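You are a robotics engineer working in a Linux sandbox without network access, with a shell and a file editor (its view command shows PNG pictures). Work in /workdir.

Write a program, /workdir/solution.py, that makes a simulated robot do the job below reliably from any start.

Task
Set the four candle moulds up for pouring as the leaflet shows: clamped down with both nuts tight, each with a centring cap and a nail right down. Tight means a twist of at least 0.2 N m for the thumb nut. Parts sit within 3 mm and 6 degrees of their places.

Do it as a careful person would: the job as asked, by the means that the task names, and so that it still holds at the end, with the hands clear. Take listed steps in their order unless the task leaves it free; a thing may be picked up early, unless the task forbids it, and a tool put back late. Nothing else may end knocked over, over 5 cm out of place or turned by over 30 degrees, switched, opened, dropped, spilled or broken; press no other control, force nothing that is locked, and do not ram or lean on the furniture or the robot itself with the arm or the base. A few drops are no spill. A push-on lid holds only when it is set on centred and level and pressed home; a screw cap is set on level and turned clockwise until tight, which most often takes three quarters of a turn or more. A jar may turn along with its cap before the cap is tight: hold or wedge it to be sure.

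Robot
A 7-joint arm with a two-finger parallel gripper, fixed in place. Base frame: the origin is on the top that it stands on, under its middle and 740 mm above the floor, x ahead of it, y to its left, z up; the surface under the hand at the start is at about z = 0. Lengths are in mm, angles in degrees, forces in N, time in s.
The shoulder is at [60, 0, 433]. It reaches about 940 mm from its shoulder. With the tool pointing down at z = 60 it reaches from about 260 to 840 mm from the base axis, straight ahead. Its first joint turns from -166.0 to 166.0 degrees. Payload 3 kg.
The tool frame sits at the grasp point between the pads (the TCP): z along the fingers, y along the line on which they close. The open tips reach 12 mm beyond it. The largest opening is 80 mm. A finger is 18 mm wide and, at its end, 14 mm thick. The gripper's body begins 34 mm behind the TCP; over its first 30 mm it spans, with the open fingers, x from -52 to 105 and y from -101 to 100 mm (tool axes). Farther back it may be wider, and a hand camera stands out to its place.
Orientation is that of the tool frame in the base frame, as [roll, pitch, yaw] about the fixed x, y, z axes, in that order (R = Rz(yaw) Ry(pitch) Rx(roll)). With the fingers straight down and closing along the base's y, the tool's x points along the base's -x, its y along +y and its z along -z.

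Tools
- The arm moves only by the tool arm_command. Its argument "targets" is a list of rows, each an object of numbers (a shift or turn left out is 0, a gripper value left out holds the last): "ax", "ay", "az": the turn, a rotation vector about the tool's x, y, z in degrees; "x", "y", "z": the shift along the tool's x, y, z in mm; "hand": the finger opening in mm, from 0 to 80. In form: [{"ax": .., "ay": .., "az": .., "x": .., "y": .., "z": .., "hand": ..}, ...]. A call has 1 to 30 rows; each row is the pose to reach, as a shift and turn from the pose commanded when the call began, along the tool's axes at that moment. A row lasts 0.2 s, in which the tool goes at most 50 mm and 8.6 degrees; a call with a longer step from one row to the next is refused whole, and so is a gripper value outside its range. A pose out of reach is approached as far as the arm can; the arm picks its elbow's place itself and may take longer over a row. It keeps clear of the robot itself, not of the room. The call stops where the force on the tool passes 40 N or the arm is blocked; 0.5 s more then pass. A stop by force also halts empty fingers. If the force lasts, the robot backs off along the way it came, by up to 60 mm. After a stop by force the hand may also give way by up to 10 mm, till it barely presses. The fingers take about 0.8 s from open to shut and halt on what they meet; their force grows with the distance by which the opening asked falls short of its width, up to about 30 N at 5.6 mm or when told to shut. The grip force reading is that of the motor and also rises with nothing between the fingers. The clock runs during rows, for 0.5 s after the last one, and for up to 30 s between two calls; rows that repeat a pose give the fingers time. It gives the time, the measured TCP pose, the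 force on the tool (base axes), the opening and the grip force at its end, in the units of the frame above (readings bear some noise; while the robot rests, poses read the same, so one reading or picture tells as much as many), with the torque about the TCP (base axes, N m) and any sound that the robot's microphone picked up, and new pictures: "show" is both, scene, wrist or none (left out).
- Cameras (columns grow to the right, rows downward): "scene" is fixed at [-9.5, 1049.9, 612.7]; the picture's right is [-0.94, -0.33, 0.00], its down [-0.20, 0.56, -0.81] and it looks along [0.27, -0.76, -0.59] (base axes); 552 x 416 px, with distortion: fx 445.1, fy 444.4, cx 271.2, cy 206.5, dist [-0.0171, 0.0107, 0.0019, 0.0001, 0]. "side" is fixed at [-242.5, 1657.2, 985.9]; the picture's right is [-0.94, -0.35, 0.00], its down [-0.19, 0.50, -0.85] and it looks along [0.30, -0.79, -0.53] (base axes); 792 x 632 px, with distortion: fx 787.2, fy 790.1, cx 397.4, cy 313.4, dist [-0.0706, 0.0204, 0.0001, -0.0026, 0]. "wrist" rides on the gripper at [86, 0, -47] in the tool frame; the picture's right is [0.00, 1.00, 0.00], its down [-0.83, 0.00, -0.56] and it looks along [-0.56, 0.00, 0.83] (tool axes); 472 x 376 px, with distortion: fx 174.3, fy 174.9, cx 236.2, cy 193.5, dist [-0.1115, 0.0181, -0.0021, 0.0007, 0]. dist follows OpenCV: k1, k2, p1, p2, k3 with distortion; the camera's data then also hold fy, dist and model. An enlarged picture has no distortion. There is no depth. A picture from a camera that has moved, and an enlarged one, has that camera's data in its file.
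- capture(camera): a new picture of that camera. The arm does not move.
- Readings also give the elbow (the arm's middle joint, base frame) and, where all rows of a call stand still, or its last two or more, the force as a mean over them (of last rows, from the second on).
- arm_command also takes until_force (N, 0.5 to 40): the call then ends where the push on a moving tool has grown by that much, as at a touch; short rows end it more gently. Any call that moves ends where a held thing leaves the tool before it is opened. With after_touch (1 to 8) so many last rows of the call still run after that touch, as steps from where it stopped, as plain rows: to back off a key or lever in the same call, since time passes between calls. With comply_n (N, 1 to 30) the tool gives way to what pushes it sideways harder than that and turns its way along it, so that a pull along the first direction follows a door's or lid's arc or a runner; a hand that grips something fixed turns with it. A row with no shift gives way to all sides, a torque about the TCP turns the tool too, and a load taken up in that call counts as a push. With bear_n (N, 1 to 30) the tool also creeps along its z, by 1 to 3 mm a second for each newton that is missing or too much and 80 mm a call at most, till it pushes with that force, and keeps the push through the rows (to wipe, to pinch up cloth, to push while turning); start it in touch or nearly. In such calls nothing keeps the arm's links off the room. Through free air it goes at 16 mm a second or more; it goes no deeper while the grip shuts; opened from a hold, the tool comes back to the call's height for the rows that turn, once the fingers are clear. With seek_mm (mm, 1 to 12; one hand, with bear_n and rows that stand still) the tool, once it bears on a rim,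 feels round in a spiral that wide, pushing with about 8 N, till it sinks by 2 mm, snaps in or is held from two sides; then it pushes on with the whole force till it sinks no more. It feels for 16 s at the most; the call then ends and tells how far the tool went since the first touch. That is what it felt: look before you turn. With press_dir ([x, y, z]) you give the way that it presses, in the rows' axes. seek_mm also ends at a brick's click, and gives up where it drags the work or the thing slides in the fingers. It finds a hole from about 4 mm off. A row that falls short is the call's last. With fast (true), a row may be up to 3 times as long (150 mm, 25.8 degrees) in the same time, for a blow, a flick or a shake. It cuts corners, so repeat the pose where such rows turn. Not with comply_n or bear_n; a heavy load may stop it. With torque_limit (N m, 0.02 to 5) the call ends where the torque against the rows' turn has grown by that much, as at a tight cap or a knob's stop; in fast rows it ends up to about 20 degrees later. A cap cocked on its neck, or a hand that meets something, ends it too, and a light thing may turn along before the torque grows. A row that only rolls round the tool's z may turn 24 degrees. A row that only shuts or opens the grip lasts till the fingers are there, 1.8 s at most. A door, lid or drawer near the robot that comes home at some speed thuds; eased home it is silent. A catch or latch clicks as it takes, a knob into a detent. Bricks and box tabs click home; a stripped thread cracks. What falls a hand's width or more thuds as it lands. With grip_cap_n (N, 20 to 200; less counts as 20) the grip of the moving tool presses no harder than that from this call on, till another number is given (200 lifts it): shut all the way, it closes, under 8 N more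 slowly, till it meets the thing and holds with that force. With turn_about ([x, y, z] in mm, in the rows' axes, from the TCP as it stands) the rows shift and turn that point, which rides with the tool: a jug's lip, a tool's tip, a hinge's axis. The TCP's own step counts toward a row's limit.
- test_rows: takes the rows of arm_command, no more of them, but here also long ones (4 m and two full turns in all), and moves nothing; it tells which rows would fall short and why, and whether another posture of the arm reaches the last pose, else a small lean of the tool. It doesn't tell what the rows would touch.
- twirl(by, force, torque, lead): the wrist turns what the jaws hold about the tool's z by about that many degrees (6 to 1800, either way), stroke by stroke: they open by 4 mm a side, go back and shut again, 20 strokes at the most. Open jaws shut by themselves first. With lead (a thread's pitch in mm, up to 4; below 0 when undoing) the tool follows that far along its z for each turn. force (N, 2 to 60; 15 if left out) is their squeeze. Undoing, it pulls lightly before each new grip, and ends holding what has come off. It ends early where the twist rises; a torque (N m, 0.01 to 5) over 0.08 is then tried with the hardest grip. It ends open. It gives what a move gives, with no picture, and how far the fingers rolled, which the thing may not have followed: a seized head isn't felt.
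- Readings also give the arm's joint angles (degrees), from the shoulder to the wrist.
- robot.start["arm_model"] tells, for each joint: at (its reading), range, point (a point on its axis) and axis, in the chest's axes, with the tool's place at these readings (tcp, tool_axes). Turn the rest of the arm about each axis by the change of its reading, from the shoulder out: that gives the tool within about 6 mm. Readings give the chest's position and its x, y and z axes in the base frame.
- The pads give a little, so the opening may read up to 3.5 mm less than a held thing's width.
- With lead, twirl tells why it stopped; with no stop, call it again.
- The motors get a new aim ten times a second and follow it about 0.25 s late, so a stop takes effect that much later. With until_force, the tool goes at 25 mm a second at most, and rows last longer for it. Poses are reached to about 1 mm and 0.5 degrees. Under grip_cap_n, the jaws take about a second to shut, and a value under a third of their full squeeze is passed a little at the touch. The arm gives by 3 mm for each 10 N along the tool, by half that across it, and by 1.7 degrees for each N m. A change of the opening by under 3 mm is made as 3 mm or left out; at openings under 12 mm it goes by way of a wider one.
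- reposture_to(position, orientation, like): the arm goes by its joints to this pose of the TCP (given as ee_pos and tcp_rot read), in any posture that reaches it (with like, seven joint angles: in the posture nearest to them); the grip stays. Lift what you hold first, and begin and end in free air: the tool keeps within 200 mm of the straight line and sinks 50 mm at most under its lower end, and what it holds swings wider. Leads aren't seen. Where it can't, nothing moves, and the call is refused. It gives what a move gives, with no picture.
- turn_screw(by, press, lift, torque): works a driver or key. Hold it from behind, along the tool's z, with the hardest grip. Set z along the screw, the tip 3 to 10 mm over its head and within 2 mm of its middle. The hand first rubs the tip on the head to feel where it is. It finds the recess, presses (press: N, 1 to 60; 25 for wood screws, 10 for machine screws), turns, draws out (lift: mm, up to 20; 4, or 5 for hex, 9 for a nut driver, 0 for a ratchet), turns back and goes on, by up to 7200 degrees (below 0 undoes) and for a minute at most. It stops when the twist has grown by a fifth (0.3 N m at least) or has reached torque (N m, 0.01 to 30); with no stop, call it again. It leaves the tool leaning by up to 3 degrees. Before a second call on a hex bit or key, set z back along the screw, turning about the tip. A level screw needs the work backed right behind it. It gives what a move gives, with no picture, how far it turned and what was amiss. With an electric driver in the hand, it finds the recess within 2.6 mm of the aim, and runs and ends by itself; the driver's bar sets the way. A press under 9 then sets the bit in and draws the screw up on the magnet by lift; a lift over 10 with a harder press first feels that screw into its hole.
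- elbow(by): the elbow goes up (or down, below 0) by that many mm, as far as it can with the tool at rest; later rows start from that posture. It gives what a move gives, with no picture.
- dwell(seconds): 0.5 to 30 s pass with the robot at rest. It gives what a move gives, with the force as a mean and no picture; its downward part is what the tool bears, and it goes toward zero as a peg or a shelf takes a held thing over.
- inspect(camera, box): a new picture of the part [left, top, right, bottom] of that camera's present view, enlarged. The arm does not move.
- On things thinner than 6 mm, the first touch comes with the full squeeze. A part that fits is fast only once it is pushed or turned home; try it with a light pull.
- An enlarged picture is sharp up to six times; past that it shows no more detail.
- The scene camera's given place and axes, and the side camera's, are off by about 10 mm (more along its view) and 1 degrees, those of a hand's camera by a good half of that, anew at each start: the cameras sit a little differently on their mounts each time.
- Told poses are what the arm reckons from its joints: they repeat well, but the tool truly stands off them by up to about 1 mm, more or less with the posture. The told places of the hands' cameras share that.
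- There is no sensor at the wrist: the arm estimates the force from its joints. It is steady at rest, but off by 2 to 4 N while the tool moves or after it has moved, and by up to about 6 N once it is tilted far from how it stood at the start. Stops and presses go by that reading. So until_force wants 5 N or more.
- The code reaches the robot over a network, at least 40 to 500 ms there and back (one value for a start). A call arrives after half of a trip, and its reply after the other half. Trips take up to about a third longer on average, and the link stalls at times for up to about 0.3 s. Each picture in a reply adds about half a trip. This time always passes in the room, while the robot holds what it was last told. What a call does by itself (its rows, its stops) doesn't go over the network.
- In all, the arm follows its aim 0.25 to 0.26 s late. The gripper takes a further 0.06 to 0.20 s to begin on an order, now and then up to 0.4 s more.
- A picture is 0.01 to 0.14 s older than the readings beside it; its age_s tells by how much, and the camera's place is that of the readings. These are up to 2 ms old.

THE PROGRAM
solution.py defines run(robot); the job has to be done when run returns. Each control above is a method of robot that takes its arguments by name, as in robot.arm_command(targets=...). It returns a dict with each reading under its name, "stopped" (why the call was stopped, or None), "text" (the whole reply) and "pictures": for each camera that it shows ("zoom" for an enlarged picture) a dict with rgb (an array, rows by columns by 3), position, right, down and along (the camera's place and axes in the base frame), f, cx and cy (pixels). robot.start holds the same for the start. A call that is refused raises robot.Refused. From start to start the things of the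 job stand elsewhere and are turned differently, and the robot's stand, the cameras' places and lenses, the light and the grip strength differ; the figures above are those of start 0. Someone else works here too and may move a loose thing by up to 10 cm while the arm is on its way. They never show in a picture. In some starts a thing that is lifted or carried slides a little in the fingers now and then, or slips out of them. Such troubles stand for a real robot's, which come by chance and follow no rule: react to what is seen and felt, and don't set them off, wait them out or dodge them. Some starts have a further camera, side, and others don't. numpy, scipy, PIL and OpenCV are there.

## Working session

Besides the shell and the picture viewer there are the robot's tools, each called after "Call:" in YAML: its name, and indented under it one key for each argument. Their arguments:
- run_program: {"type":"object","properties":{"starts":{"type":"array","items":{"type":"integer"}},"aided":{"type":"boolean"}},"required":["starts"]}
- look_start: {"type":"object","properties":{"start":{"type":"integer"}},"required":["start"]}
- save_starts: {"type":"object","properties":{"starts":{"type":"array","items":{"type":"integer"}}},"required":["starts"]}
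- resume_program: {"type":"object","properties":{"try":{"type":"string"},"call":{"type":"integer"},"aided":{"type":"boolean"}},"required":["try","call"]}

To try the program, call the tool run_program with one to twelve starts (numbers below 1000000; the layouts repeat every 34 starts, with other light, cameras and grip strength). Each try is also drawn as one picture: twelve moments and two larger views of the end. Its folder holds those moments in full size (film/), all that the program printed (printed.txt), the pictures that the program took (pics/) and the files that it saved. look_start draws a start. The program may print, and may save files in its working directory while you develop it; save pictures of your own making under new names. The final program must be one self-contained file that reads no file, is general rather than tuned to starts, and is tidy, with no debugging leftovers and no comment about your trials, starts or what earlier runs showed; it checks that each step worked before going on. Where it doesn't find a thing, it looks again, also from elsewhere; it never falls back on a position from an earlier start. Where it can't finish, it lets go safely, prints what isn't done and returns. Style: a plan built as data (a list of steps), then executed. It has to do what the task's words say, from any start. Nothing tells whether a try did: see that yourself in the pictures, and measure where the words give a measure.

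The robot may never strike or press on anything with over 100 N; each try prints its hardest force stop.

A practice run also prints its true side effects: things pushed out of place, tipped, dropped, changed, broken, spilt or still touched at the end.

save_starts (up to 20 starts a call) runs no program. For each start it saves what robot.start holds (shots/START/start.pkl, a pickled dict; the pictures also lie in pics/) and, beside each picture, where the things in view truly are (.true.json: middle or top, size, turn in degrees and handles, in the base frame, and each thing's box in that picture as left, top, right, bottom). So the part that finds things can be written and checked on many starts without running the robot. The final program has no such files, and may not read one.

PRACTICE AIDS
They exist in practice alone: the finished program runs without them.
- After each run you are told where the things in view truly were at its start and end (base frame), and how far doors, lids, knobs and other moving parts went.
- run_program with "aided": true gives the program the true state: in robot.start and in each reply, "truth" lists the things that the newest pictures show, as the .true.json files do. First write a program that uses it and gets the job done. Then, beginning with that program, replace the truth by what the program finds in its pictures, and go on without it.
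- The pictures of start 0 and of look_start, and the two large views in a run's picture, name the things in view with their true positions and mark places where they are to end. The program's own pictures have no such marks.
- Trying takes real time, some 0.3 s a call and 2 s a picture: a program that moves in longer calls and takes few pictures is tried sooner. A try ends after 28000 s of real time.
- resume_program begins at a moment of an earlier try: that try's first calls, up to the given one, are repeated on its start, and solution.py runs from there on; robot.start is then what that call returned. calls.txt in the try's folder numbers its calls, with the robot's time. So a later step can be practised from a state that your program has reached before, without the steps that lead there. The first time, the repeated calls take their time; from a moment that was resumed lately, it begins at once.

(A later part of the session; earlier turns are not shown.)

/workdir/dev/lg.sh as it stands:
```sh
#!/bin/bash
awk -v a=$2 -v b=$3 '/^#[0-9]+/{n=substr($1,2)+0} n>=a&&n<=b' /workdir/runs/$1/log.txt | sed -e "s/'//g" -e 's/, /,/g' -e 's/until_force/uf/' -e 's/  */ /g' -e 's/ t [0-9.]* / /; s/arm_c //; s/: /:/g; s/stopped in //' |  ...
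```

```bash
cd /workdir && dev/lg.sh 018_start46 150 274 185 | grep -v 'REFUSED\|sightings' | awk '!/repos/ || /force/' | sed 's/ F \[/ [/; s/ \[[-0-9,]*\] / /' | cut -c1-150
```

```text
#152 {to:[0,0,0,0,0,0,38]} [235.7,568.2,142.7] [3.0,0.1,-1.2] w 37.8 0.0 
 sight #153 0.82 [ 0.2 0.2 -0.1 0. 0.2 0. ] [236.9 568.6 8.9 1.4 0.3 0. ]
#154 {uf:9,to:[-30,3,114,0,0,0]} [236.3,568.7,24.6] [1.4,1.1,-0.6] w 37.8 0.0 
#155 {to:[0,0,0,0,0,0,0]} [236.2,568.6,24.6] [1.3,1.2,-0.8] w 0.0 19.9 
#156 {to:[0,0,0,0,0,0,38]} [236.2,568.6,24.5] [1.4,1.1,-0.7] w 37.8 0.0 
!! fit nut 1:the fingers didnt close on the nut
 grasp nut [237. 568. 17.] tilt 1 24 3s (lean 25,[-1.2,-0.3,16.7,-180.0,25.0,-165.0],25,0.0,4.7)
#157 {to:[30,-3,-114,0,0,0]} [235.7,568.0,142.2] [0.5,2.0,-1.9] w 37.8 0.0 
 sight #160 0.03 [ 7.6 0.6 0. -0. 0. 0. ] [244.5 569.2 9. 1.4 0.3 0. ]
#161 {to:[0,0,0,0,0,0,80]} [235.9,567.9,143.8] [0.0,-0.5,0.4] w 80.0 0.0 
!! fit nut 1:the nut isnt where it was
 cand nut #183 8 1 6s 0.34 [212 222 79] 0; 0.32 [201 295 80] 2; 0.00 [247 163 80] 3; 0.00 [214 433 17] 1; 0.00 [209 264 14] 0;
 cand nut #183 8 7 42s 0.56 [311 343 37] 81; 0.45 [203 294 71] 8; 0.39 [275 291 36] 24; 0.00 [247 163 80] 3; 0.00 [214 433 17] 1;
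 cand nut #189 3 7 3s 0.18 [307 340 34] 80; 0.14 [311 325 51] 70; 0.00 [303 345 19] 93; 0.00 [304 330 31] 68;
 cand nut #195 3 7 4s 0.31 [203 287 86] 8; 0.22 [214 287 65] 26; 0.20 [195 293 70] 42; 0.00 [210 300 67] 83;
 cand nut #205 8 1 6s 0.45 [205 282 87] 2; 0.41 [209 220 84] 4; 0.37 [275 282 83] 3; 0.31 [279 294 18] 0; 0.00 [247 164 83] 3;
 cand nut #205 8 7 39s 0.49 [207 279 106] 1; 0.49 [275 225 103] 17; 0.44 [273 282 88] 11; 0.39 [276 296 35] 30; 0.39 [211 223 84] 16;
 cand nut #211 3 7 4s 0.28 [203 282 92] 32; 0.20 [209 292 84] 10; 0.19 [204 280 107] 1; 0.18 [219 285 123] 12;
 cand nut #217 3 7 4s 0.30 [277 218 130] 37; 0.29 [283 216 102] 31; 0.26 [287 220 89] 12; 0.24 [273 222 105] 15;
 cand nut #223 3 7 4s 0.24 [279 277 73] 88; 0.22 [283 287 83] 51; 0.21 [276 291 91] 34; 0.19 [270 287 77] 26;
 cand nut #233 8 1 5s 0.89 [210 517 18] 0; 0.47 [210 708 7] 5; 0.28 [268 460 83] 1; 0.26 [285 550 82] 2; 0.00 [243 160 80] 0;
 grasp nut [210. 517. 18.] tilt 0 24 3s (lean 14,[-0.8,-0.0,15.4,180.0,15.0,180.0],25,0.0,4.2)
#235 {to:[0,0,0,0,0,0,38]} [209.0,516.6,142.4] [2.5,2.3,-0.8] w 37.8 0.1 
 sight #236 0.84 [-0.6 -0. -0.2 0.2 -0.1 0. ] [209.4 516.5 9.4 -0.6 0.4 4. ]
#237 {uf:9,to:[30,2,114,0,0,0]} [208.9,516.8,25.0] [-0.3,2.4,-0.2] w 37.8 0.1 
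#238 {to:[0,0,0,0,0,0,0]} [208.9,516.5,24.7] [0.1,2.1,0.0] w 24.6 26.6 
#239 {to:[-30,-1,-115,0,0,0]} [208.6,516.3,143.0] [2.2,0.0,-2.1] w 24.6 26.1 
 sight_load #242 0.82 [ 0.2 -0.1 -0.7 0.5 -0.4 -0. ] [ 245.7 162.6 127.5 0.8 -0.4 -132.3]
 sight_assembly #242 0.80 [-0.5 0.1 0. 0. 0. -0.3] [242.5 253.2 0. 0. 0. 92.5]
#243 {uf:9,to:[7,0,22,1,0,0]} [246.6,163.5,120.3] [1.3,2.2,-0.4] w 24.6 25.9 
 sight_load #244 0.88 [ 0.1 0.2 0.1 0.1 -0.1 0. ] [ 246. 162.7 104.2 0. 0.1 -132.5]
 sight_assembly #244 0.78 [-0.3 0.3 -0.2 0. 0. 0.1] [242.8 253.3 -0.2 0. 0. 92.6]
#245 {uf:9,to:[4,0,13,0,0,0]} [247.2,164.2,106.8] [0.9,0.6,0.3] w 24.6 26.4 
#246 {uf:7,to:[5,0,18,0,0,0]} [247.7,163.9,91.1] [0.5,-0.6,-2.9] w 24.6 25.7 row 8:touch 
#247 {to:[0,0,0,0,0,0,35]} [247.7,163.9,92.1] [1.0,-0.5,-0.9] w 34.7 0.0 
#248 {to:[-11,0,-45,0,0,0]} [247.4,164.0,137.4] [2.1,1.3,-1.1] w 34.7 0.2 
 let_go #249 0.90 [ 0.4 0.2 0.1 0. -0.1 0. ] [ 247.3 163.6 75.5 0.1 0.1 -132.4]
== fit nut 2 #249
 grasp nut [214. 433. 17.] tilt 0 24 2s (lean 7,[-0.1,-0.4,15.5,180.0,-8.0,75.0],25,0.0,2.9)
#250 {to:[-1,0,-5,0,0,0]} [247.6,164.2,142.8] [1.5,1.0,-3.6] w 34.7 0.1 
#252 {to:[0,0,0,0,0,0,38]} [213.4,433.4,140.7] [1.9,-1.5,-0.7] w 37.4 0.2 
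 sight #253 0.85 [-0. -0.4 -0. 0.2 -0.2 0. ] [213.6 432.9 8.9 -0.2 0. -4.1]
#254 {uf:9,to:[-16,0,116,0,0,0]} [213.6,432.5,23.8] [1.7,-1.1,-0.7] w 37.4 0.0 
#255 {to:[0,0,0,0,0,0,0]} [213.5,432.5,23.9] [1.7,-1.3,-0.5] w 24.6 26.4 
#256 {to:[16,0,-118,0,0,0]} [214.0,432.2,111.2] [-0.2,-0.7,-1.3] w 0.0 20.8 row 5:the held thing left the tool 
!! fit nut 2:the nut has left the fingers
#257 {to:[4,0,-30,0,0,0]} [213.9,431.9,141.7] [0.6,-0.6,-2.4] w 0.0 20.2 
#258 {to:[0,0,0,0,0,0,80]} [214.0,432.0,141.7] [0.8,-0.8,-2.8] w 80.0 0.0 
 cand nut #268 8 1 5s 0.34 [276 231 79] 1; 0.30 [276 288 19] 1; 0.28 [273 301 80] 1; 0.27 [205 299 84] 1; 0.22 [277 467 48] 1;
 cand nut #268 8 7 27s 0.59 [219 414 21] 90; 0.38 [204 298 88] 31; 0.35 [279 287 29] 31; 0.00 [240 345 85] 2; 0.00 [194 482 -6] 68;
 cand nut #274 3 7 3s 0.81 [219 415 21] 90; 0.19 [215 413 34] 95;
 grasp nut [219. 415. 21.] tilt 90 24 0s None
 grasp nut [219. 415. 21.] tilt 90 48 0s None
!! fit nut 2:no nut was found that the hand can take
 grasp nut [219. 415. 21.] tilt 90 24 0s None
 grasp nut [219. 415. 21.] tilt 90 48 0s None
!! fit nut 2:no nut was found that the hand can take
 grasp nut [219. 415. 21.] tilt 90 24 0s None
 grasp nut [219. 415. 21.] tilt 90 48 0s None
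!! fit nut 2:no nut was found that the hand can take
 grasp nut [219. 415. 21.] tilt 90 24 0s None
 grasp nut [219. 415. 21.] tilt 90 48 0s None
!! fit nut 2:no nut was found that the hand can take
 grasp nut [219. 415. 21.] tilt 90 24 0s None
 grasp nut [219. 415. 21.] tilt 90 48 0s None
!! fit nut 2:no nut was found that the hand can take
 grasp nut [219. 415. 21.] tilt 90 24 0s None
 grasp nut [219. 415. 21.] tilt 90 48 0s None
!! fit nut 2:no nut was found that the hand can take
 grasp nut [219. 415. 21.] tilt 90 24 0s None
 grasp nut [219. 415. 21.] tilt 90 48 0s None
!! fit nut 2:no nut was found that the hand can take
== let go #274
!! Not done:fit nut 2,run nut 2 down,run nut 1 down,tighten nut 1,tighten nut 2,tighten nut 1,tighten nut 2,fit cap 1,fit cap 2,fit cap 3,fit cap 4,fi
```

```bash
cd /workdir && dev/lg.sh 018_start51 178 212 230 | grep -v 'REFUSED\|sightings' | sed 's/ F \[/ [/' | cut -c1-220; grep 'check nail' runs/018_start51/log.txt | tr -d '\n ' ; echo; dev/lg.sh 018_start55 318 353 230 | grep -v 'sightings' | sed 's/ F \[/ [/' | cut -c1-200
```

```text
#179 {uf:9,to:[0,0,23,0,0,0]} [263.4,258.9,117.5] [-0.2,-2.8,0.3] w 38.7 0.0 [55,17,2,164,21,-2,44] 
 over_nut #180 0.81 [-0.3 0.6 -1.6 0. 0. -0. ] [262.7 258.5 73.7 0. 0. 82.1]
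#181 {uf:9,to:[1,0,27,0,0,0]} [262.9,258.8,90.4] [-1.0,-0.7,-0.7] w 38.7 0.1 [51,24,6,162,20,-6,44] 
#182 twirl {by:700.0,force:15,torque:0.4,lead:1.25} [262.9,258.8,87.5] [-2.4,-2.6,-1.6] w 39.6 0.0 [51,25,5,162,18,-6,26] [0.32,-0.12,0.06] [fingers rolled:700.0,strokes:6]
#183 {to:[1,0,-53,0,0,0]} [262.6,259.2,140.4] [-0.2,-2.3,-3.8] w 39.6 0.0 [60,11,-4,166,16,4,28] 
#184 repos {dq:0} [263.4,258.8,140.0] [-1.4,-2.0,0.0] w 39.6 0.1 [61,11,-4,166,18,3,17] 
#185 {to:[0,0,0,0,0,0,38]} [263.4,258.8,140.1] [-1.4,-2.0,0.2] w 39.6 0.0 [61,11,-4,166,18,3,17] 
 sight_assembly #186 0.49 [ 0.2 0. -0.4 0. 0. 0.2] [251.4 169.8 -0.4 0. 0. 82.3]
#187 {to:[0,0,0,0,0,0,80]} [263.4,258.8,140.1] [-1.4,-2.0,0.1] w 79.6 0.1 [61,11,-4,166,18,3,17] 
#188 repos {dq:1} [249.7,249.4,303.8] [-1.9,-1.3,-1.7] w 79.6 0.0 [100,-30,-46,159,-32,62,-186] 
#192 repos {dq:0} [277.9,192.4,330.0] [-1.5,-1.0,0.7] w 79.6 0.1 [35,-29,7,161,3,63,-3] 
#196 repos {dq:0} [383.5,174.8,304.1] [-1.1,0.9,-1.5] w 79.6 0.1 [28,-14,-3,153,13,52,-143] 
!! run nut 2 down:the cooling plate isnt where it was
#200 repos {dq:5} [263.8,258.8,140.5] [-0.5,-1.0,-2.3] w 79.6 0.0 [40,12,6,166,-24,3,-133] 
#201 {to:[0,0,0,0,0,0,38]} [263.6,259.3,140.2] [-0.3,-1.2,-2.3] w 37.6 0.1 [39,12,6,166,-24,3,-133] 
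 sight_assembly #202 0.62 [ 0.1 0.7 -0.6 0. 0. -0.2] [249.9 169.8 -0.6 0. 0. 81.8]
#203 {uf:9,to:[-1,0,25,0,0,0]} [263.0,258.7,115.4] [-0.4,-0.8,-0.5] w 37.6 0.0 [48,18,-3,164,-27,-2,-129] 
 over_nut #204 0.79 [ 0.1 -0.3 -3.7 0. 0. -0. ] [263.1 258.9 70. 0. 0. 81.8]
#205 {uf:9,to:[0,0,29,0,0,0]} [263.1,259.2,86.2] [-1.9,-1.5,0.0] w 37.6 0.0 [53,26,-8,161,-27,-7,-128] 
#206 twirl {by:411.73,force:15,torque:0.4,lead:1.25} [263.1,258.7,84.7] [-2.9,-1.3,-1.7] w 40.7 0.0 [54,27,10,155,64,-5,30] [0.16,-0.4,0.09] [fingers rolled:412.0,strokes:3]
#207 {to:[0,0,-55,0,0,0]} [262.0,258.9,140.4] [-0.4,-1.8,-2.5] w 40.7 0.0 [81,13,-18,164,44,6,50] 
#208 repos {dq:1} [263.3,259.0,139.9] [-0.5,-1.1,-0.8] w 40.7 0.0 [63,11,-6,166,20,3,16] 
#209 {to:[0,0,0,0,0,0,38]} [263.3,258.8,139.9] [-0.8,-1.1,-0.5] w 37.6 0.1 [63,12,-6,166,20,3,16] 
 sight_assembly #210 0.69 [ 0.2 -0.6 -1. 0. 0. 0.3] [251. 169.8 -1. 0. 0. 82.1]
#211 {uf:9,to:[-1,0,29,0,0,0]} [263.3,259.0,110.8] [-1.0,-0.6,-0.9] w 37.6 0.1 [55,19,3,163,22,-2,13] 
 over_nut #212 0.72 [-0.4 0.2 -0.5 0. 0. -0. ] [263.1 258.6 69.5 0. 0. 82.1]
checknail[0.68]checknail[0.7]checknail[0.71]checknail[0.41]checknail[0.74]checknail[0.72]checknail[0.77]checknail[0.42]checknail[0.74]checknail[0.72]checknail[0.71]checknail[0.37]checknail[0.76]checknail[0.71]checknail[0.77]checknail[0.5]checknail[0.72]checknail[0.76]checknail[0.75]checknail[0.5]
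#318 {to:[0,0,0,0,0,0,24]} [288.5,221.5,98.8] [-1.6,2.0,2.2] w 25.0 0.0 [20,31,14,139,11,54,13] 
#319 {to:[32,0,-32,0,0,0]} [288.2,220.9,144.4] [-1.3,1.1,1.2] w 25.0 0.0 [19,23,16,142,12,59,13] 
 let_go #320 0.89 [ 0.2 0.1 -0.8 0.1 0.1 0. ] [286.1 220.7 70.4 0.1 -0.1 87. ]
== fit cap 3 #320
 grasp cap [187. 75. 21.] tilt 0 2 5s (lean 45,[-25.7,4.7,27.1,180.0,-45.0,75.0],14.5,-26.0,12.7)
#321 repos {dq:1} [239.2,113.4,149.1] [-1.1,1.8,2.2] w 25.0 0.1 [43,14,-18,157,23,57,4] 
#322 repos {dq:3} [181.9,49.3,143.7] [0.9,3.0,2.8] w 25.0 0.1 [64,13,-49,171,38,51,-10] 
#323 {to:[0,0,0,0,0,0,80]} [182.2,49.4,143.6] [1.1,3.3,2.7] w 79.9 0.1 [64,13,-49,171,38,51,-10] 
 sight #324 0.85 [-0.5 -0.4 -0.3 0.2 -0.3 0.1] [186.4 74.6 9.6 0.1 0.3 89.5]
#325 {uf:9,to:[-75,1,75,0,0,0]} [181.7,49.6,89.6] [-0.8,0.9,2.4] w 80.0 0.1 [54,30,-32,164,56,50,-24] row 13:the arm was blocked (arm near the robots body) 
#326 {to:[38,0,-38,0,0,0]} [181.5,49.0,135.4] [0.0,1.9,1.0] w 80.0 0.0 [61,16,-45,170,41,50,-13] ["out of reach,approached as far as the arm can:row 3 (row 3:the arm would meet the robots body; short 
#327 {to:[6,0,-5,0,0,0]} [181.7,49.0,135.2] [0.0,1.8,1.1] w 80.0 0.1 [61,16,-45,170,41,51,-13] ["out of reach,approached as far as the arm can:row 1 (row 1:the arm would meet the robots body; short by
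#328 repos {dq:0} [224.1,250.0,328.4] [-0.5,-0.1,0.9] w 80.0 0.0 [26,-44,36,169,30,54,97] 
#332 repos {dq:2} [271.6,288.1,330.4] [-1.3,1.4,1.7] w 80.0 0.0 [56,-16,-2,150,-1,61,0] 
#336 repos {dq:1} [304.3,304.3,328.2] [0.1,0.2,2.4] w 80.0 0.0 [58,-18,-7,155,-3,44,-115] 
!! fit cap 3:the hand met something on its way down
 grasp cap [187. 75. 21.] tilt 0 2 6s (lean 45,[-25.7,4.7,27.1,180.0,-45.0,75.0],14.5,-26.0,16.8)
#340 repos {dq:4} [260.7,240.4,333.3] [-2.2,1.1,2.0] w 80.0 0.1 [74,-6,-36,141,17,88,-49] 
#341 REFUSED reposture_to it found no way there; nothing moved [ 97.79 42.54 -69.23 167.68 63.82 75.76 -29. ]
#342 repos {dq:4} [188.5,171.9,200.6] [0.5,2.3,3.7] w 80.0 0.0 [81,17,-49,155,39,80,-38] 
#343 REFUSED reposture_to it found no way there; nothing moved [ 97.79 42.54 -69.23 167.68 63.82 75.76 -29. ]
#344 repos {dq:3} [172.1,115.6,160.5] [-0.8,1.3,2.4] w 80.0 0.0 [86,26,-56,162,49,75,-31] 
#345 REFUSED reposture_to it found no way there; nothing moved [ 97.79 42.54 -69.23 167.68 63.82 75.76 -29. ]
#346 {to:[-5,-68,-8,-2,-13,21]} [176.4,86.2,152.6] [-1.2,2.2,1.6] w 80.0 0.1 [87,26,-61,166,51,69,-27] ["out of reach,approached as far as the arm can:row 4 (row 4:the arm would meet the robots body; 
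!! fit cap 3:the arm fell short:None
 grasp cap [187. 75. 21.] tilt 0 2 5s (lean 45,[-25.7,4.7,27.1,180.0,-45.0,75.0],14.5,-26.0,16.6)
#347 REFUSED reposture_to it found no way there; nothing moved [ 97.79 42.54 -69.23 167.68 63.82 75.76 -29. ]
#348 REFUSED reposture_to it found no way there; nothing moved [ 92.44 34.32 -65.11 166.59 57.26 72.58 -27.8 ]
#349 REFUSED reposture_to it found no way there; nothing moved [ 89.77 30.21 -63.06 166.05 53.98 70.99 -27.2 ]
#350 {to:[-1,-10,2,0,-1,3]} [176.3,86.2,152.5] [-1.2,2.3,1.5] w 80.0 0.1 [87,26,-61,166,51,69,-27] ["out of reach,approached as far as the arm can:row 1 (row 1:the arm would meet the robots body; shor
#351 REFUSED reposture_to it found no way there; nothing moved [ 92.44 34.32 -65.11 166.59 57.26 72.58 -27.8 ]
#352 {to:[-3,-20,2,-1,-3,6]} [176.3,86.2,152.5] [-1.4,2.2,1.5] w 80.0 0.1 [87,26,-61,166,51,69,-27] ["out of reach,approached as far as the arm can:row 1 (row 1:the arm would meet the robots body; sho
!! fit cap 3:the arm fell short:None
 grasp cap [187. 75. 21.] tilt 0 2 5s (lean 45,[-25.7,4.7,27.1,180.0,-45.0,75.0],14.5,-26.0,16.6)
#353 REFUSED reposture_to it found no way there; nothing moved [ 97.79 42.54 -69.23 167.68 63.82 75.76 -29. ]
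```

```bash
cd /workdir && ls && wc -l src/*.py dev/*.py && cat src/s0_head.py src/s1_geometry.py src/s2_shapes.py
```

```text
dev
my
pics
runs
shots
solution.py
src
start0
    26 src/s0_head.py
   253 src/s1_geometry.py
    86 src/s2_shapes.py
   282 src/s3_vision.py
   106 src/s4_kinematics.py
   205 src/s5_planning.py
   117 src/s6_arm.py
   262 src/s7_bench.py
   359 src/s8_job.py
    42 dev/base.py
     6 dev/build.py
    73 dev/dbg.py
     4 dev/ed.py
    19 dev/exp1.py
    24 dev/kin0.py
  1712 dev/lib.py
    10 dev/m1.py
    51 dev/m2.py
    38 dev/m3.py
    11 dev/m4.py
    39 dev/mine.py
    51 dev/mock.py
    27 dev/off.py
    18 dev/res.py
    10 dev/resume.py
    14 dev/sheet.py
    12 dev/stats.py
    35 dev/t2.py
    24 dev/t3.py
    20 dev/t4.py
    10 dev/t5.py
    16 dev/t6.py
    11 dev/t7.py
    15 dev/t8.py
    17 dev/t_anchor.py
    10 dev/t_leaf.py
   112 dev/vis0.py
    78 dev/x1.py
    87 dev/x2.py
    80 dev/x3.py
    79 dev/x4.py
    43 dev/x5.py
    17 dev/x6.py
     9 dev/y1.py
    10 dev/y2.py
    13 dev/y3.py
    11 dev/y4.py
     7 dev/y5.py
    14 dev/y6.py
    17 dev/y7.py
    18 dev/y8.py
  4610 total
"""Sets four candle moulds up for pouring, in the order that the leaflet shows.

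The parts are found by fitting their edges to the wrist camera's pictures. Each is gripped in a way
that the arm can reach and that clears the things around, measured again in the hand, lowered by
touch and checked. Lengths are in mm, angles in degrees, forces in N.
"""
import heapq
import itertools
from contextlib import suppress
from functools import cached_property
from typing import NamedTuple

import cv2
import numpy as np
from numpy.linalg import inv, norm
from scipy.optimize import least_squares
from scipy.spatial import Delaunay, cKDTree
from scipy.spatial.transform import Rotation


class Setback(Exception):
    """An attempt failed in a way that a fresh look and another try may mend."""


class NoWay(Setback):
    """The arm can't make a move; it hasn't begun it."""
# ---------------------------------------------------------------------------------------- geometry

UP = np.array([0.0, 0.0, 1.0])


def pose(rotation, position):
    T = np.eye(4)
    T[:3, :3], T[:3, 3] = rotation, position
    return T


def motion(v):
    """The transform (or a stack of them) for a shift and a rotation vector, six numbers in all."""
    v = np.asarray(v, float)
    T = np.tile(np.eye(4), v.shape[:-1] + (1, 1))
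    T[..., :3, :3] = Rotation.from_rotvec(v[..., 3:], degrees=True).as_matrix()
    T[..., :3, 3] = v[..., :3]
    return T


def motion_of(T):
    return np.r_[T[:3, 3], Rotation.from_matrix(T[:3, :3]).as_rotvec(degrees=True)]


def at(x=0.0, y=0.0, z=0.0, yaw=0.0):
    return motion([x, y, z, 0, 0, yaw])


def pitched(angle):
    return motion([0, 0, 0, 0, angle, 0])


def raised(T, by):
    return at(z=by) @ T


def apply(T, points):
    return np.asarray(points, float) @ T[:3, :3].T + T[:3, 3]


def unit(v):
    return v / np.maximum(norm(v, axis=-1, keepdims=True), 1e-12)


def wrapped(angle, period=360):
    return (angle + period / 2) % period - period / 2


def heading(v):
    return np.degrees(np.arctan2(v[1], v[0]))


def yaw_of(T):
    return heading(T[:3, 0])


def tilt_of(T):
    return np.degrees(np.arccos(np.clip(T[2, 2], -1, 1)))


def flattened(T, z=0):
    return at(*T[:2, 3], z, yaw_of(T))


def grid(*axes):
    return np.stack(np.meshgrid(*axes, indexing="ij"), -1).reshape(-1, len(axes)).astype(float)


def spread(half, step):
    """Evenly spaced values from -half to half, zero among them, at most a step apart."""
    return np.linspace(-half, half, 2 * int(np.ceil(half / step)) + 1)


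class Prism:
    """An upright cylinder (size: radius) or block (size: half sides) with holes (x, y, radius)."""

    def __init__(self, z0, z1, size, centre=(0, 0), holes=()):
        self.z0, self.z1, self.size, self.holes = z0, z1, size, list(holes)
        self.centre = np.array(centre, float)
        self.round = np.isscalar(size)

    def distance(self, points):
        x, y, z = points.T
        dx, dy = x - self.centre[0], y - self.centre[1]
        if self.round:
            d = np.hypot(dx, dy) - self.size
        else:
            d = np.maximum(abs(dx) - self.size[0], abs(dy) - self.size[1])
        for hx, hy, radius in self.holes:
            d = np.maximum(d, radius - np.hypot(x - hx, y - hy))
        return np.maximum(d, np.maximum(self.z0 - z, z - self.z1))

    def crossed(self, points, rays, length):
        """How much material lies on each of these rays."""
        def slab(k, low, high):
            a, b = (low - points[:, k]) / rays[:, k], (high - points[:, k]) / rays[:, k]
            return np.minimum(a, b), np.maximum(a, b)

        def disc(centre, radius):
            q = points[:, :2] - centre
            a, b = (rays[:, :2] ** 2).sum(1), (q * rays[:, :2]).sum(1)
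            root = np.sqrt(np.maximum(b * b - a * ((q * q).sum(1) - radius ** 2), 0))
            return (-b - root) / a, (-b + root) / a

        if self.round:
            spans = [disc(self.centre, self.size)]
        else:
            spans = [slab(k, c - h, c + h) for k, (c, h) in enumerate(zip(self.centre, self.size))]
        enter, leave = 0, length
        for a, b in spans + [slab(2, self.z0, self.z1)]:
            enter, leave = np.maximum(enter, a), np.minimum(leave, b)
        inside = np.maximum(leave - enter, 0)
        for x, y, radius in self.holes if inside.any() else ():
            a, b = disc((x, y), radius)
            inside -= np.maximum(np.minimum(leave, b) - np.maximum(enter, a), 0)
        return inside

    def outline(self, step, least=16):
        """Points and directions along the edges of the cross-section."""
        points, tangents = [], []
        for x, y, radius in self.holes + ([(*self.centre, self.size)] if self.round else []):
            n = max(least, int(2 * np.pi * radius / step))
            a = (np.arange(n) + 0.5) * 2 * np.pi / n
            points.append(np.c_[x + radius * np.cos(a), y + radius * np.sin(a)])
            tangents.append(np.c_[-np.sin(a), np.cos(a)])
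        if not self.round:
            corners = self.centre + np.array([[1, 1], [-1, 1], [-1, -1], [1, -1]]) * self.size
            for a, b in zip(corners, np.roll(corners, -1, 0)):
                n = max(2, int(norm(b - a) / step))
                points.append(a + np.outer((np.arange(n) + 0.5) / n, b - a))
                tangents.append(np.tile(unit(b - a), (n, 1)))
        return np.vstack(points), np.vstack(tangents)

    def skin(self, step):
        """Points all over the sides and the top."""
        rim = self.outline(step, least=6)[0]
        levels = np.linspace(self.z0, self.z1, int((self.z1 - self.z0) / (2 * step)) + 2)
        hx, hy = np.broadcast_to(self.size, 2)
        top = grid(self.centre[0] + spread(hx, 2 * step), self.centre[1] + spread(hy, 2 * step),
                   [self.z1])
        sides = [np.c_[rim, np.full(len(rim), z)] for z in levels]
        return np.vstack(sides + [top[self.distance(top) < 0.01]])


class Shape:
    """A solid made of prisms, with points a step apart along its sharp outer edges."""

    def __init__(self, step, *prisms):
        self.step, self.prisms = step, prisms
        points, tangents = [], []
        for prism in prisms:
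            rim, along = prism.outline(step)
            for z in (prism.z0, prism.z1):
                points.append(np.c_[rim, np.full(len(rim), z)])
                tangents.append(np.c_[along, np.zeros(len(rim))])
        points, tangents = np.vstack(points), np.vstack(tangents)
        across = np.cross(tangents, UP)
        filled = sum(self.distance(points + 0.05 * (a * across + b * UP)) < 0
                     for a in (-1, 1) for b in (-1, 1))
        self.points, self.tangents = points[filled == 1], tangents[filled == 1]
        self.skin = np.vstack([prism.skin(max(step, 4)) for prism in prisms])
        self.middle = UP * (self.skin[:, 2].min() + self.skin[:, 2].max()) / 2
        self.radius = norm(self.skin - self.middle, axis=1).max()

    def distance(self, points):
        return np.min([prism.distance(points) for prism in self.prisms], 0)

    def resting(self, turn):
        """The pose in which, turned so, it stands on z = 0 with its middle over the origin."""
        x, y, _ = apply(turn, self.middle)
        return at(-x, -y, -apply(turn, self.skin)[:, 2].min()) @ turn

    def hides(self, points, eye):
        length = norm(eye - points, axis=1)
        rays = unit(eye - points + 1e-6)
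        hidden = norm(np.cross(self.middle - points, rays), axis=1) < self.radius + 1
        if hidden.any():
            near = points[hidden], rays[hidden], length[hidden]
            hidden[hidden] = sum(prism.crossed(*near) for prism in self.prisms) > 0.2
        return hidden

    def edges(self, eye):
        """The sharp edges, and the outlines that the round sides have from this eye."""
        points, tangents = [self.points], [self.tangents]
        for prism in self.prisms:
            to_eye = eye[:2] - prism.centre
            n = int((prism.z1 - prism.z0) / self.step)
            if prism.round and n and norm(to_eye) > 1.1 * prism.size:
                levels = prism.z0 + (np.arange(n) + 0.5) / n * (prism.z1 - prism.z0)
                for side in (-1, 1):
                    a = np.radians(heading(to_eye)) + side * np.arccos(prism.size / norm(to_eye))
                    foot = prism.centre + prism.size * np.array([np.cos(a), np.sin(a)])
                    points.append(np.c_[np.tile(foot, (n, 1)), levels])
                    tangents.append(np.tile(UP, (n, 1)))
        return np.vstack(points), np.vstack(tangents)


class Body:
    """A shape at a pose in the base frame."""

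    def __init__(self, shape, T):
        self.shape, self.T = shape, T

    @property
    def middle(self):
        return apply(self.T, self.shape.middle)

    @property
    def skin(self):
        return apply(self.T, self.shape.skin)

    def moved(self, change):
        return Body(self.shape, change @ self.T)

    def distance(self, points):
        return self.shape.distance(apply(inv(self.T), points))

    def overlaps(self, other):
        if self.shape is other.shape and norm(self.middle - other.middle) < self.shape.radius / 2:
            return True
        return other.distance(np.vstack([self.skin, (self.skin + self.middle) / 2])).min() < -2


def around(bodies, margin):
    """Points that enclose these bodies with a margin."""
    points = np.vstack([body.skin[::5] for body in bodies])
    return (points[:, None] + margin * np.vstack([np.eye(3), -np.eye(3)])).reshape(-1, 3)


def clearance(bodies, points):
    """How far each point is from these bodies and from the bench."""
    return np.min([body.distance(points) for body in bodies] + [points[:, 2]], 0)


def square(centre, half, step, levels=(0,)):
    return grid(centre[0] + spread(half, step), centre[1] + spread(half, step), levels)


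def footings(bodies, centre, half, step):
    """Spots in a square round the centre where a thing may lie: on the bench or on a flat body."""
    levels = {round(body.T[2, 3] + prism.z1) for body in bodies if tilt_of(body.T) < 3
              for prism in body.shape.prisms if not prism.round and min(prism.size) > 20}
    spots = square(centre, half, step, [0, *levels])
    return spots[(clearance(bodies, spots - UP) < 0) & (clearance(bodies, spots + 2 * UP) > 0)]


def perches(bodies, centre, half, step, reach):
    """Spots in a square round the centre where a thing may have come to rest on these bodies."""
    cloud, spots = np.vstack([body.skin for body in bodies]), square(centre, half, step)
    for level in (40, 75):
        tree = cKDTree(cloud[cloud[:, 2] > level - 10, :2])
        spots[tree.query(spots[:, :2], distance_upper_bound=reach)[0] < reach, 2] = level
    return spots[spots[:, 2] > 0]
# ------------------------------------------------------------------------------- the things' shapes

RECESSES = [(x, y) for x in (-37, 37) for y in (-37, 37)]
STUDS = [(-90, 0), (90, 0)]
SLEEVES = [(x, -46) for x in (-67.5, -22.5, 22.5, 67.5)]
BOARD_TOP = 9


def tube(z0, z1, radius, bore, centre=(0, 0)):
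    return Prism(z0, z1, radius, centre, [(*centre, bore)])


def block(xs, ys, zs):
    return Prism(*zs, (np.ptp(xs) / 2, np.ptp(ys) / 2), (np.mean(xs), np.mean(ys)))


PLATE = Shape(4, Prism(0, 10, (110, 75)),
              Prism(10, 21, (110, 75), holes=[(*c, 26.75) for c in RECESSES]),
              *[Prism(21, 85, 3.8, c) for c in STUDS], *[Prism(85, 86, 3, c) for c in STUDS])
MOULD = Shape(3, Prism(0, 1.4, 24.6), tube(1.4, 52, 26, 18.9), tube(52, 66.5, 22.5, 18.9),
              tube(66.5, 68, 21, 18.9))
CLAMP = Shape(4, Prism(0, 6, (105, 70), holes=[(*c, 23.5) for c in RECESSES]
                       + [(*c, 4.9) for c in STUDS]), Prism(6, 31, 8.9), Prism(31, 32, 7.7))
NUT = Shape(1.5, tube(0, 5, 8, 4.3), tube(5, 16, 13.3, 4.3))
CAP = Shape(2.5, tube(0, 7, 26, 23), tube(7, 11, 26, 20.5),
            Prism(7, 10.2, (21, 3.8), holes=[(0, 0, 4)]), tube(7, 20, 7.5, 2.2),
            tube(20, 23, 7.5, 5.2))
NAIL_HEAD = Shape(1, Prism(98.5, 100, 4.3))
NAIL = Shape(3, Prism(0, 98.5, 1.95), *NAIL_HEAD.prisms)
BOARD = Shape(6, Prism(0, BOARD_TOP, (115, 140)))
RACK = Shape(4, *BOARD.prisms, *[tube(BOARD_TOP, 39, 9, 2.6, c) for c in SLEEVES])
LEAFLET = Shape(8, Prism(0, 2, (210, 148)))
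STAND = Shape(6, block((-200, 148), (-136, 216), (64, 100)))


def gripper(opening):
    """The fingers and the hand's body in the tool frame."""
    inner = opening / 2
    fingers = [block((-half, half), (side * (inner + a), side * (inner + b)), zs)
               for side in (-1, 1) for half, a, b, zs in
               ((9, 0, 14.5, (-6, 12)), (10.5, 5, 22, (-16, -6)), (10.5, 5, 26.5, (-34, -16)))]
    return fingers + [block((-20, 20), (-101, 101), (-50, -34)),
                      block((-25, 25), (-102, 102), (-75, -50)),
                      block((-32, 32), (-104, 104), (-120, -75))]


HAND_FITTINGS = [block((-52, -20), (-21, 21), (-92, -47)), block((78, 108), (-17, 17), (-60, -43)),
                 block((78, 120), (-17, 17), (-88, -55)), block((25, 90), (-8, 8), (-112, -70))]
HAND = Shape(30, *gripper(50), *HAND_FITTINGS)


class Kind(NamedTuple):
    """A sort of part."""

    name: str
    shape: Shape
    number: int
    holds: list  # Where the pads may take it: height, width, and how much higher they may sit.
    entry: float  # How deep its seat guides it.
    tilts: tuple  # How it may lie when it has fallen over.
    keyed: bool = False  # Whether it has a long axis to be lined up.
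    drops: tuple = (0,)  # How far above its seat it may be let go.
    slide: float = 0  # How far the fingers may draw it over the ground.
    leeway: tuple = (2.5, 2)  # How far beside and above its seat it may be seen once let go.

    def rests(self, tilts, step):
        """Its poses on the ground at these tilts, turned so that its rim goes round by steps."""
        step = np.degrees(1.5 * step / self.shape.radius)
        return [at(yaw=yaw) @ self.shape.resting(pitched(tilt)) for tilt in tilts
                for yaw in np.arange(0, 360 if tilt % 180 else 180 if self.keyed else 1, step)]


CLAMPS = Kind("clamp plate", CLAMP, 1, [(19, 18, 4)], 24, (6, 15), keyed=True)
MOULDS = Kind("mould", MOULD, 4, [(62.5, 44.5, 3), (42, 51.5, 1)], 11, (90, 180, 12))
CAPS = Kind("cap", CAP, 4, [(21.5, 14.5, 4.5), (6, 51.5, 8)], 7, (15, 147, 180, 90),
            keyed=True, slide=26)
NUTS = Kind("nut", NUT, 2, [(12.5, 25, 6)], 11, (14, 32, 50, 70, 90, 180), leeway=(3, 4))
NAILS = Kind("nail", NAIL, 4, [(86.5, 3.7, 1), (83, 3.7, 11)], 80, (89, 84, 75, 60, 45),
             drops=(6, 10, 14, 25, 40), leeway=(6, 16))
KINDS = [CLAMPS, MOULDS, CAPS, NAILS, NUTS]


class Part(Body):
    def __init__(self, kind, T):
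        super().__init__(kind.shape, T)
        self.kind = kind
```

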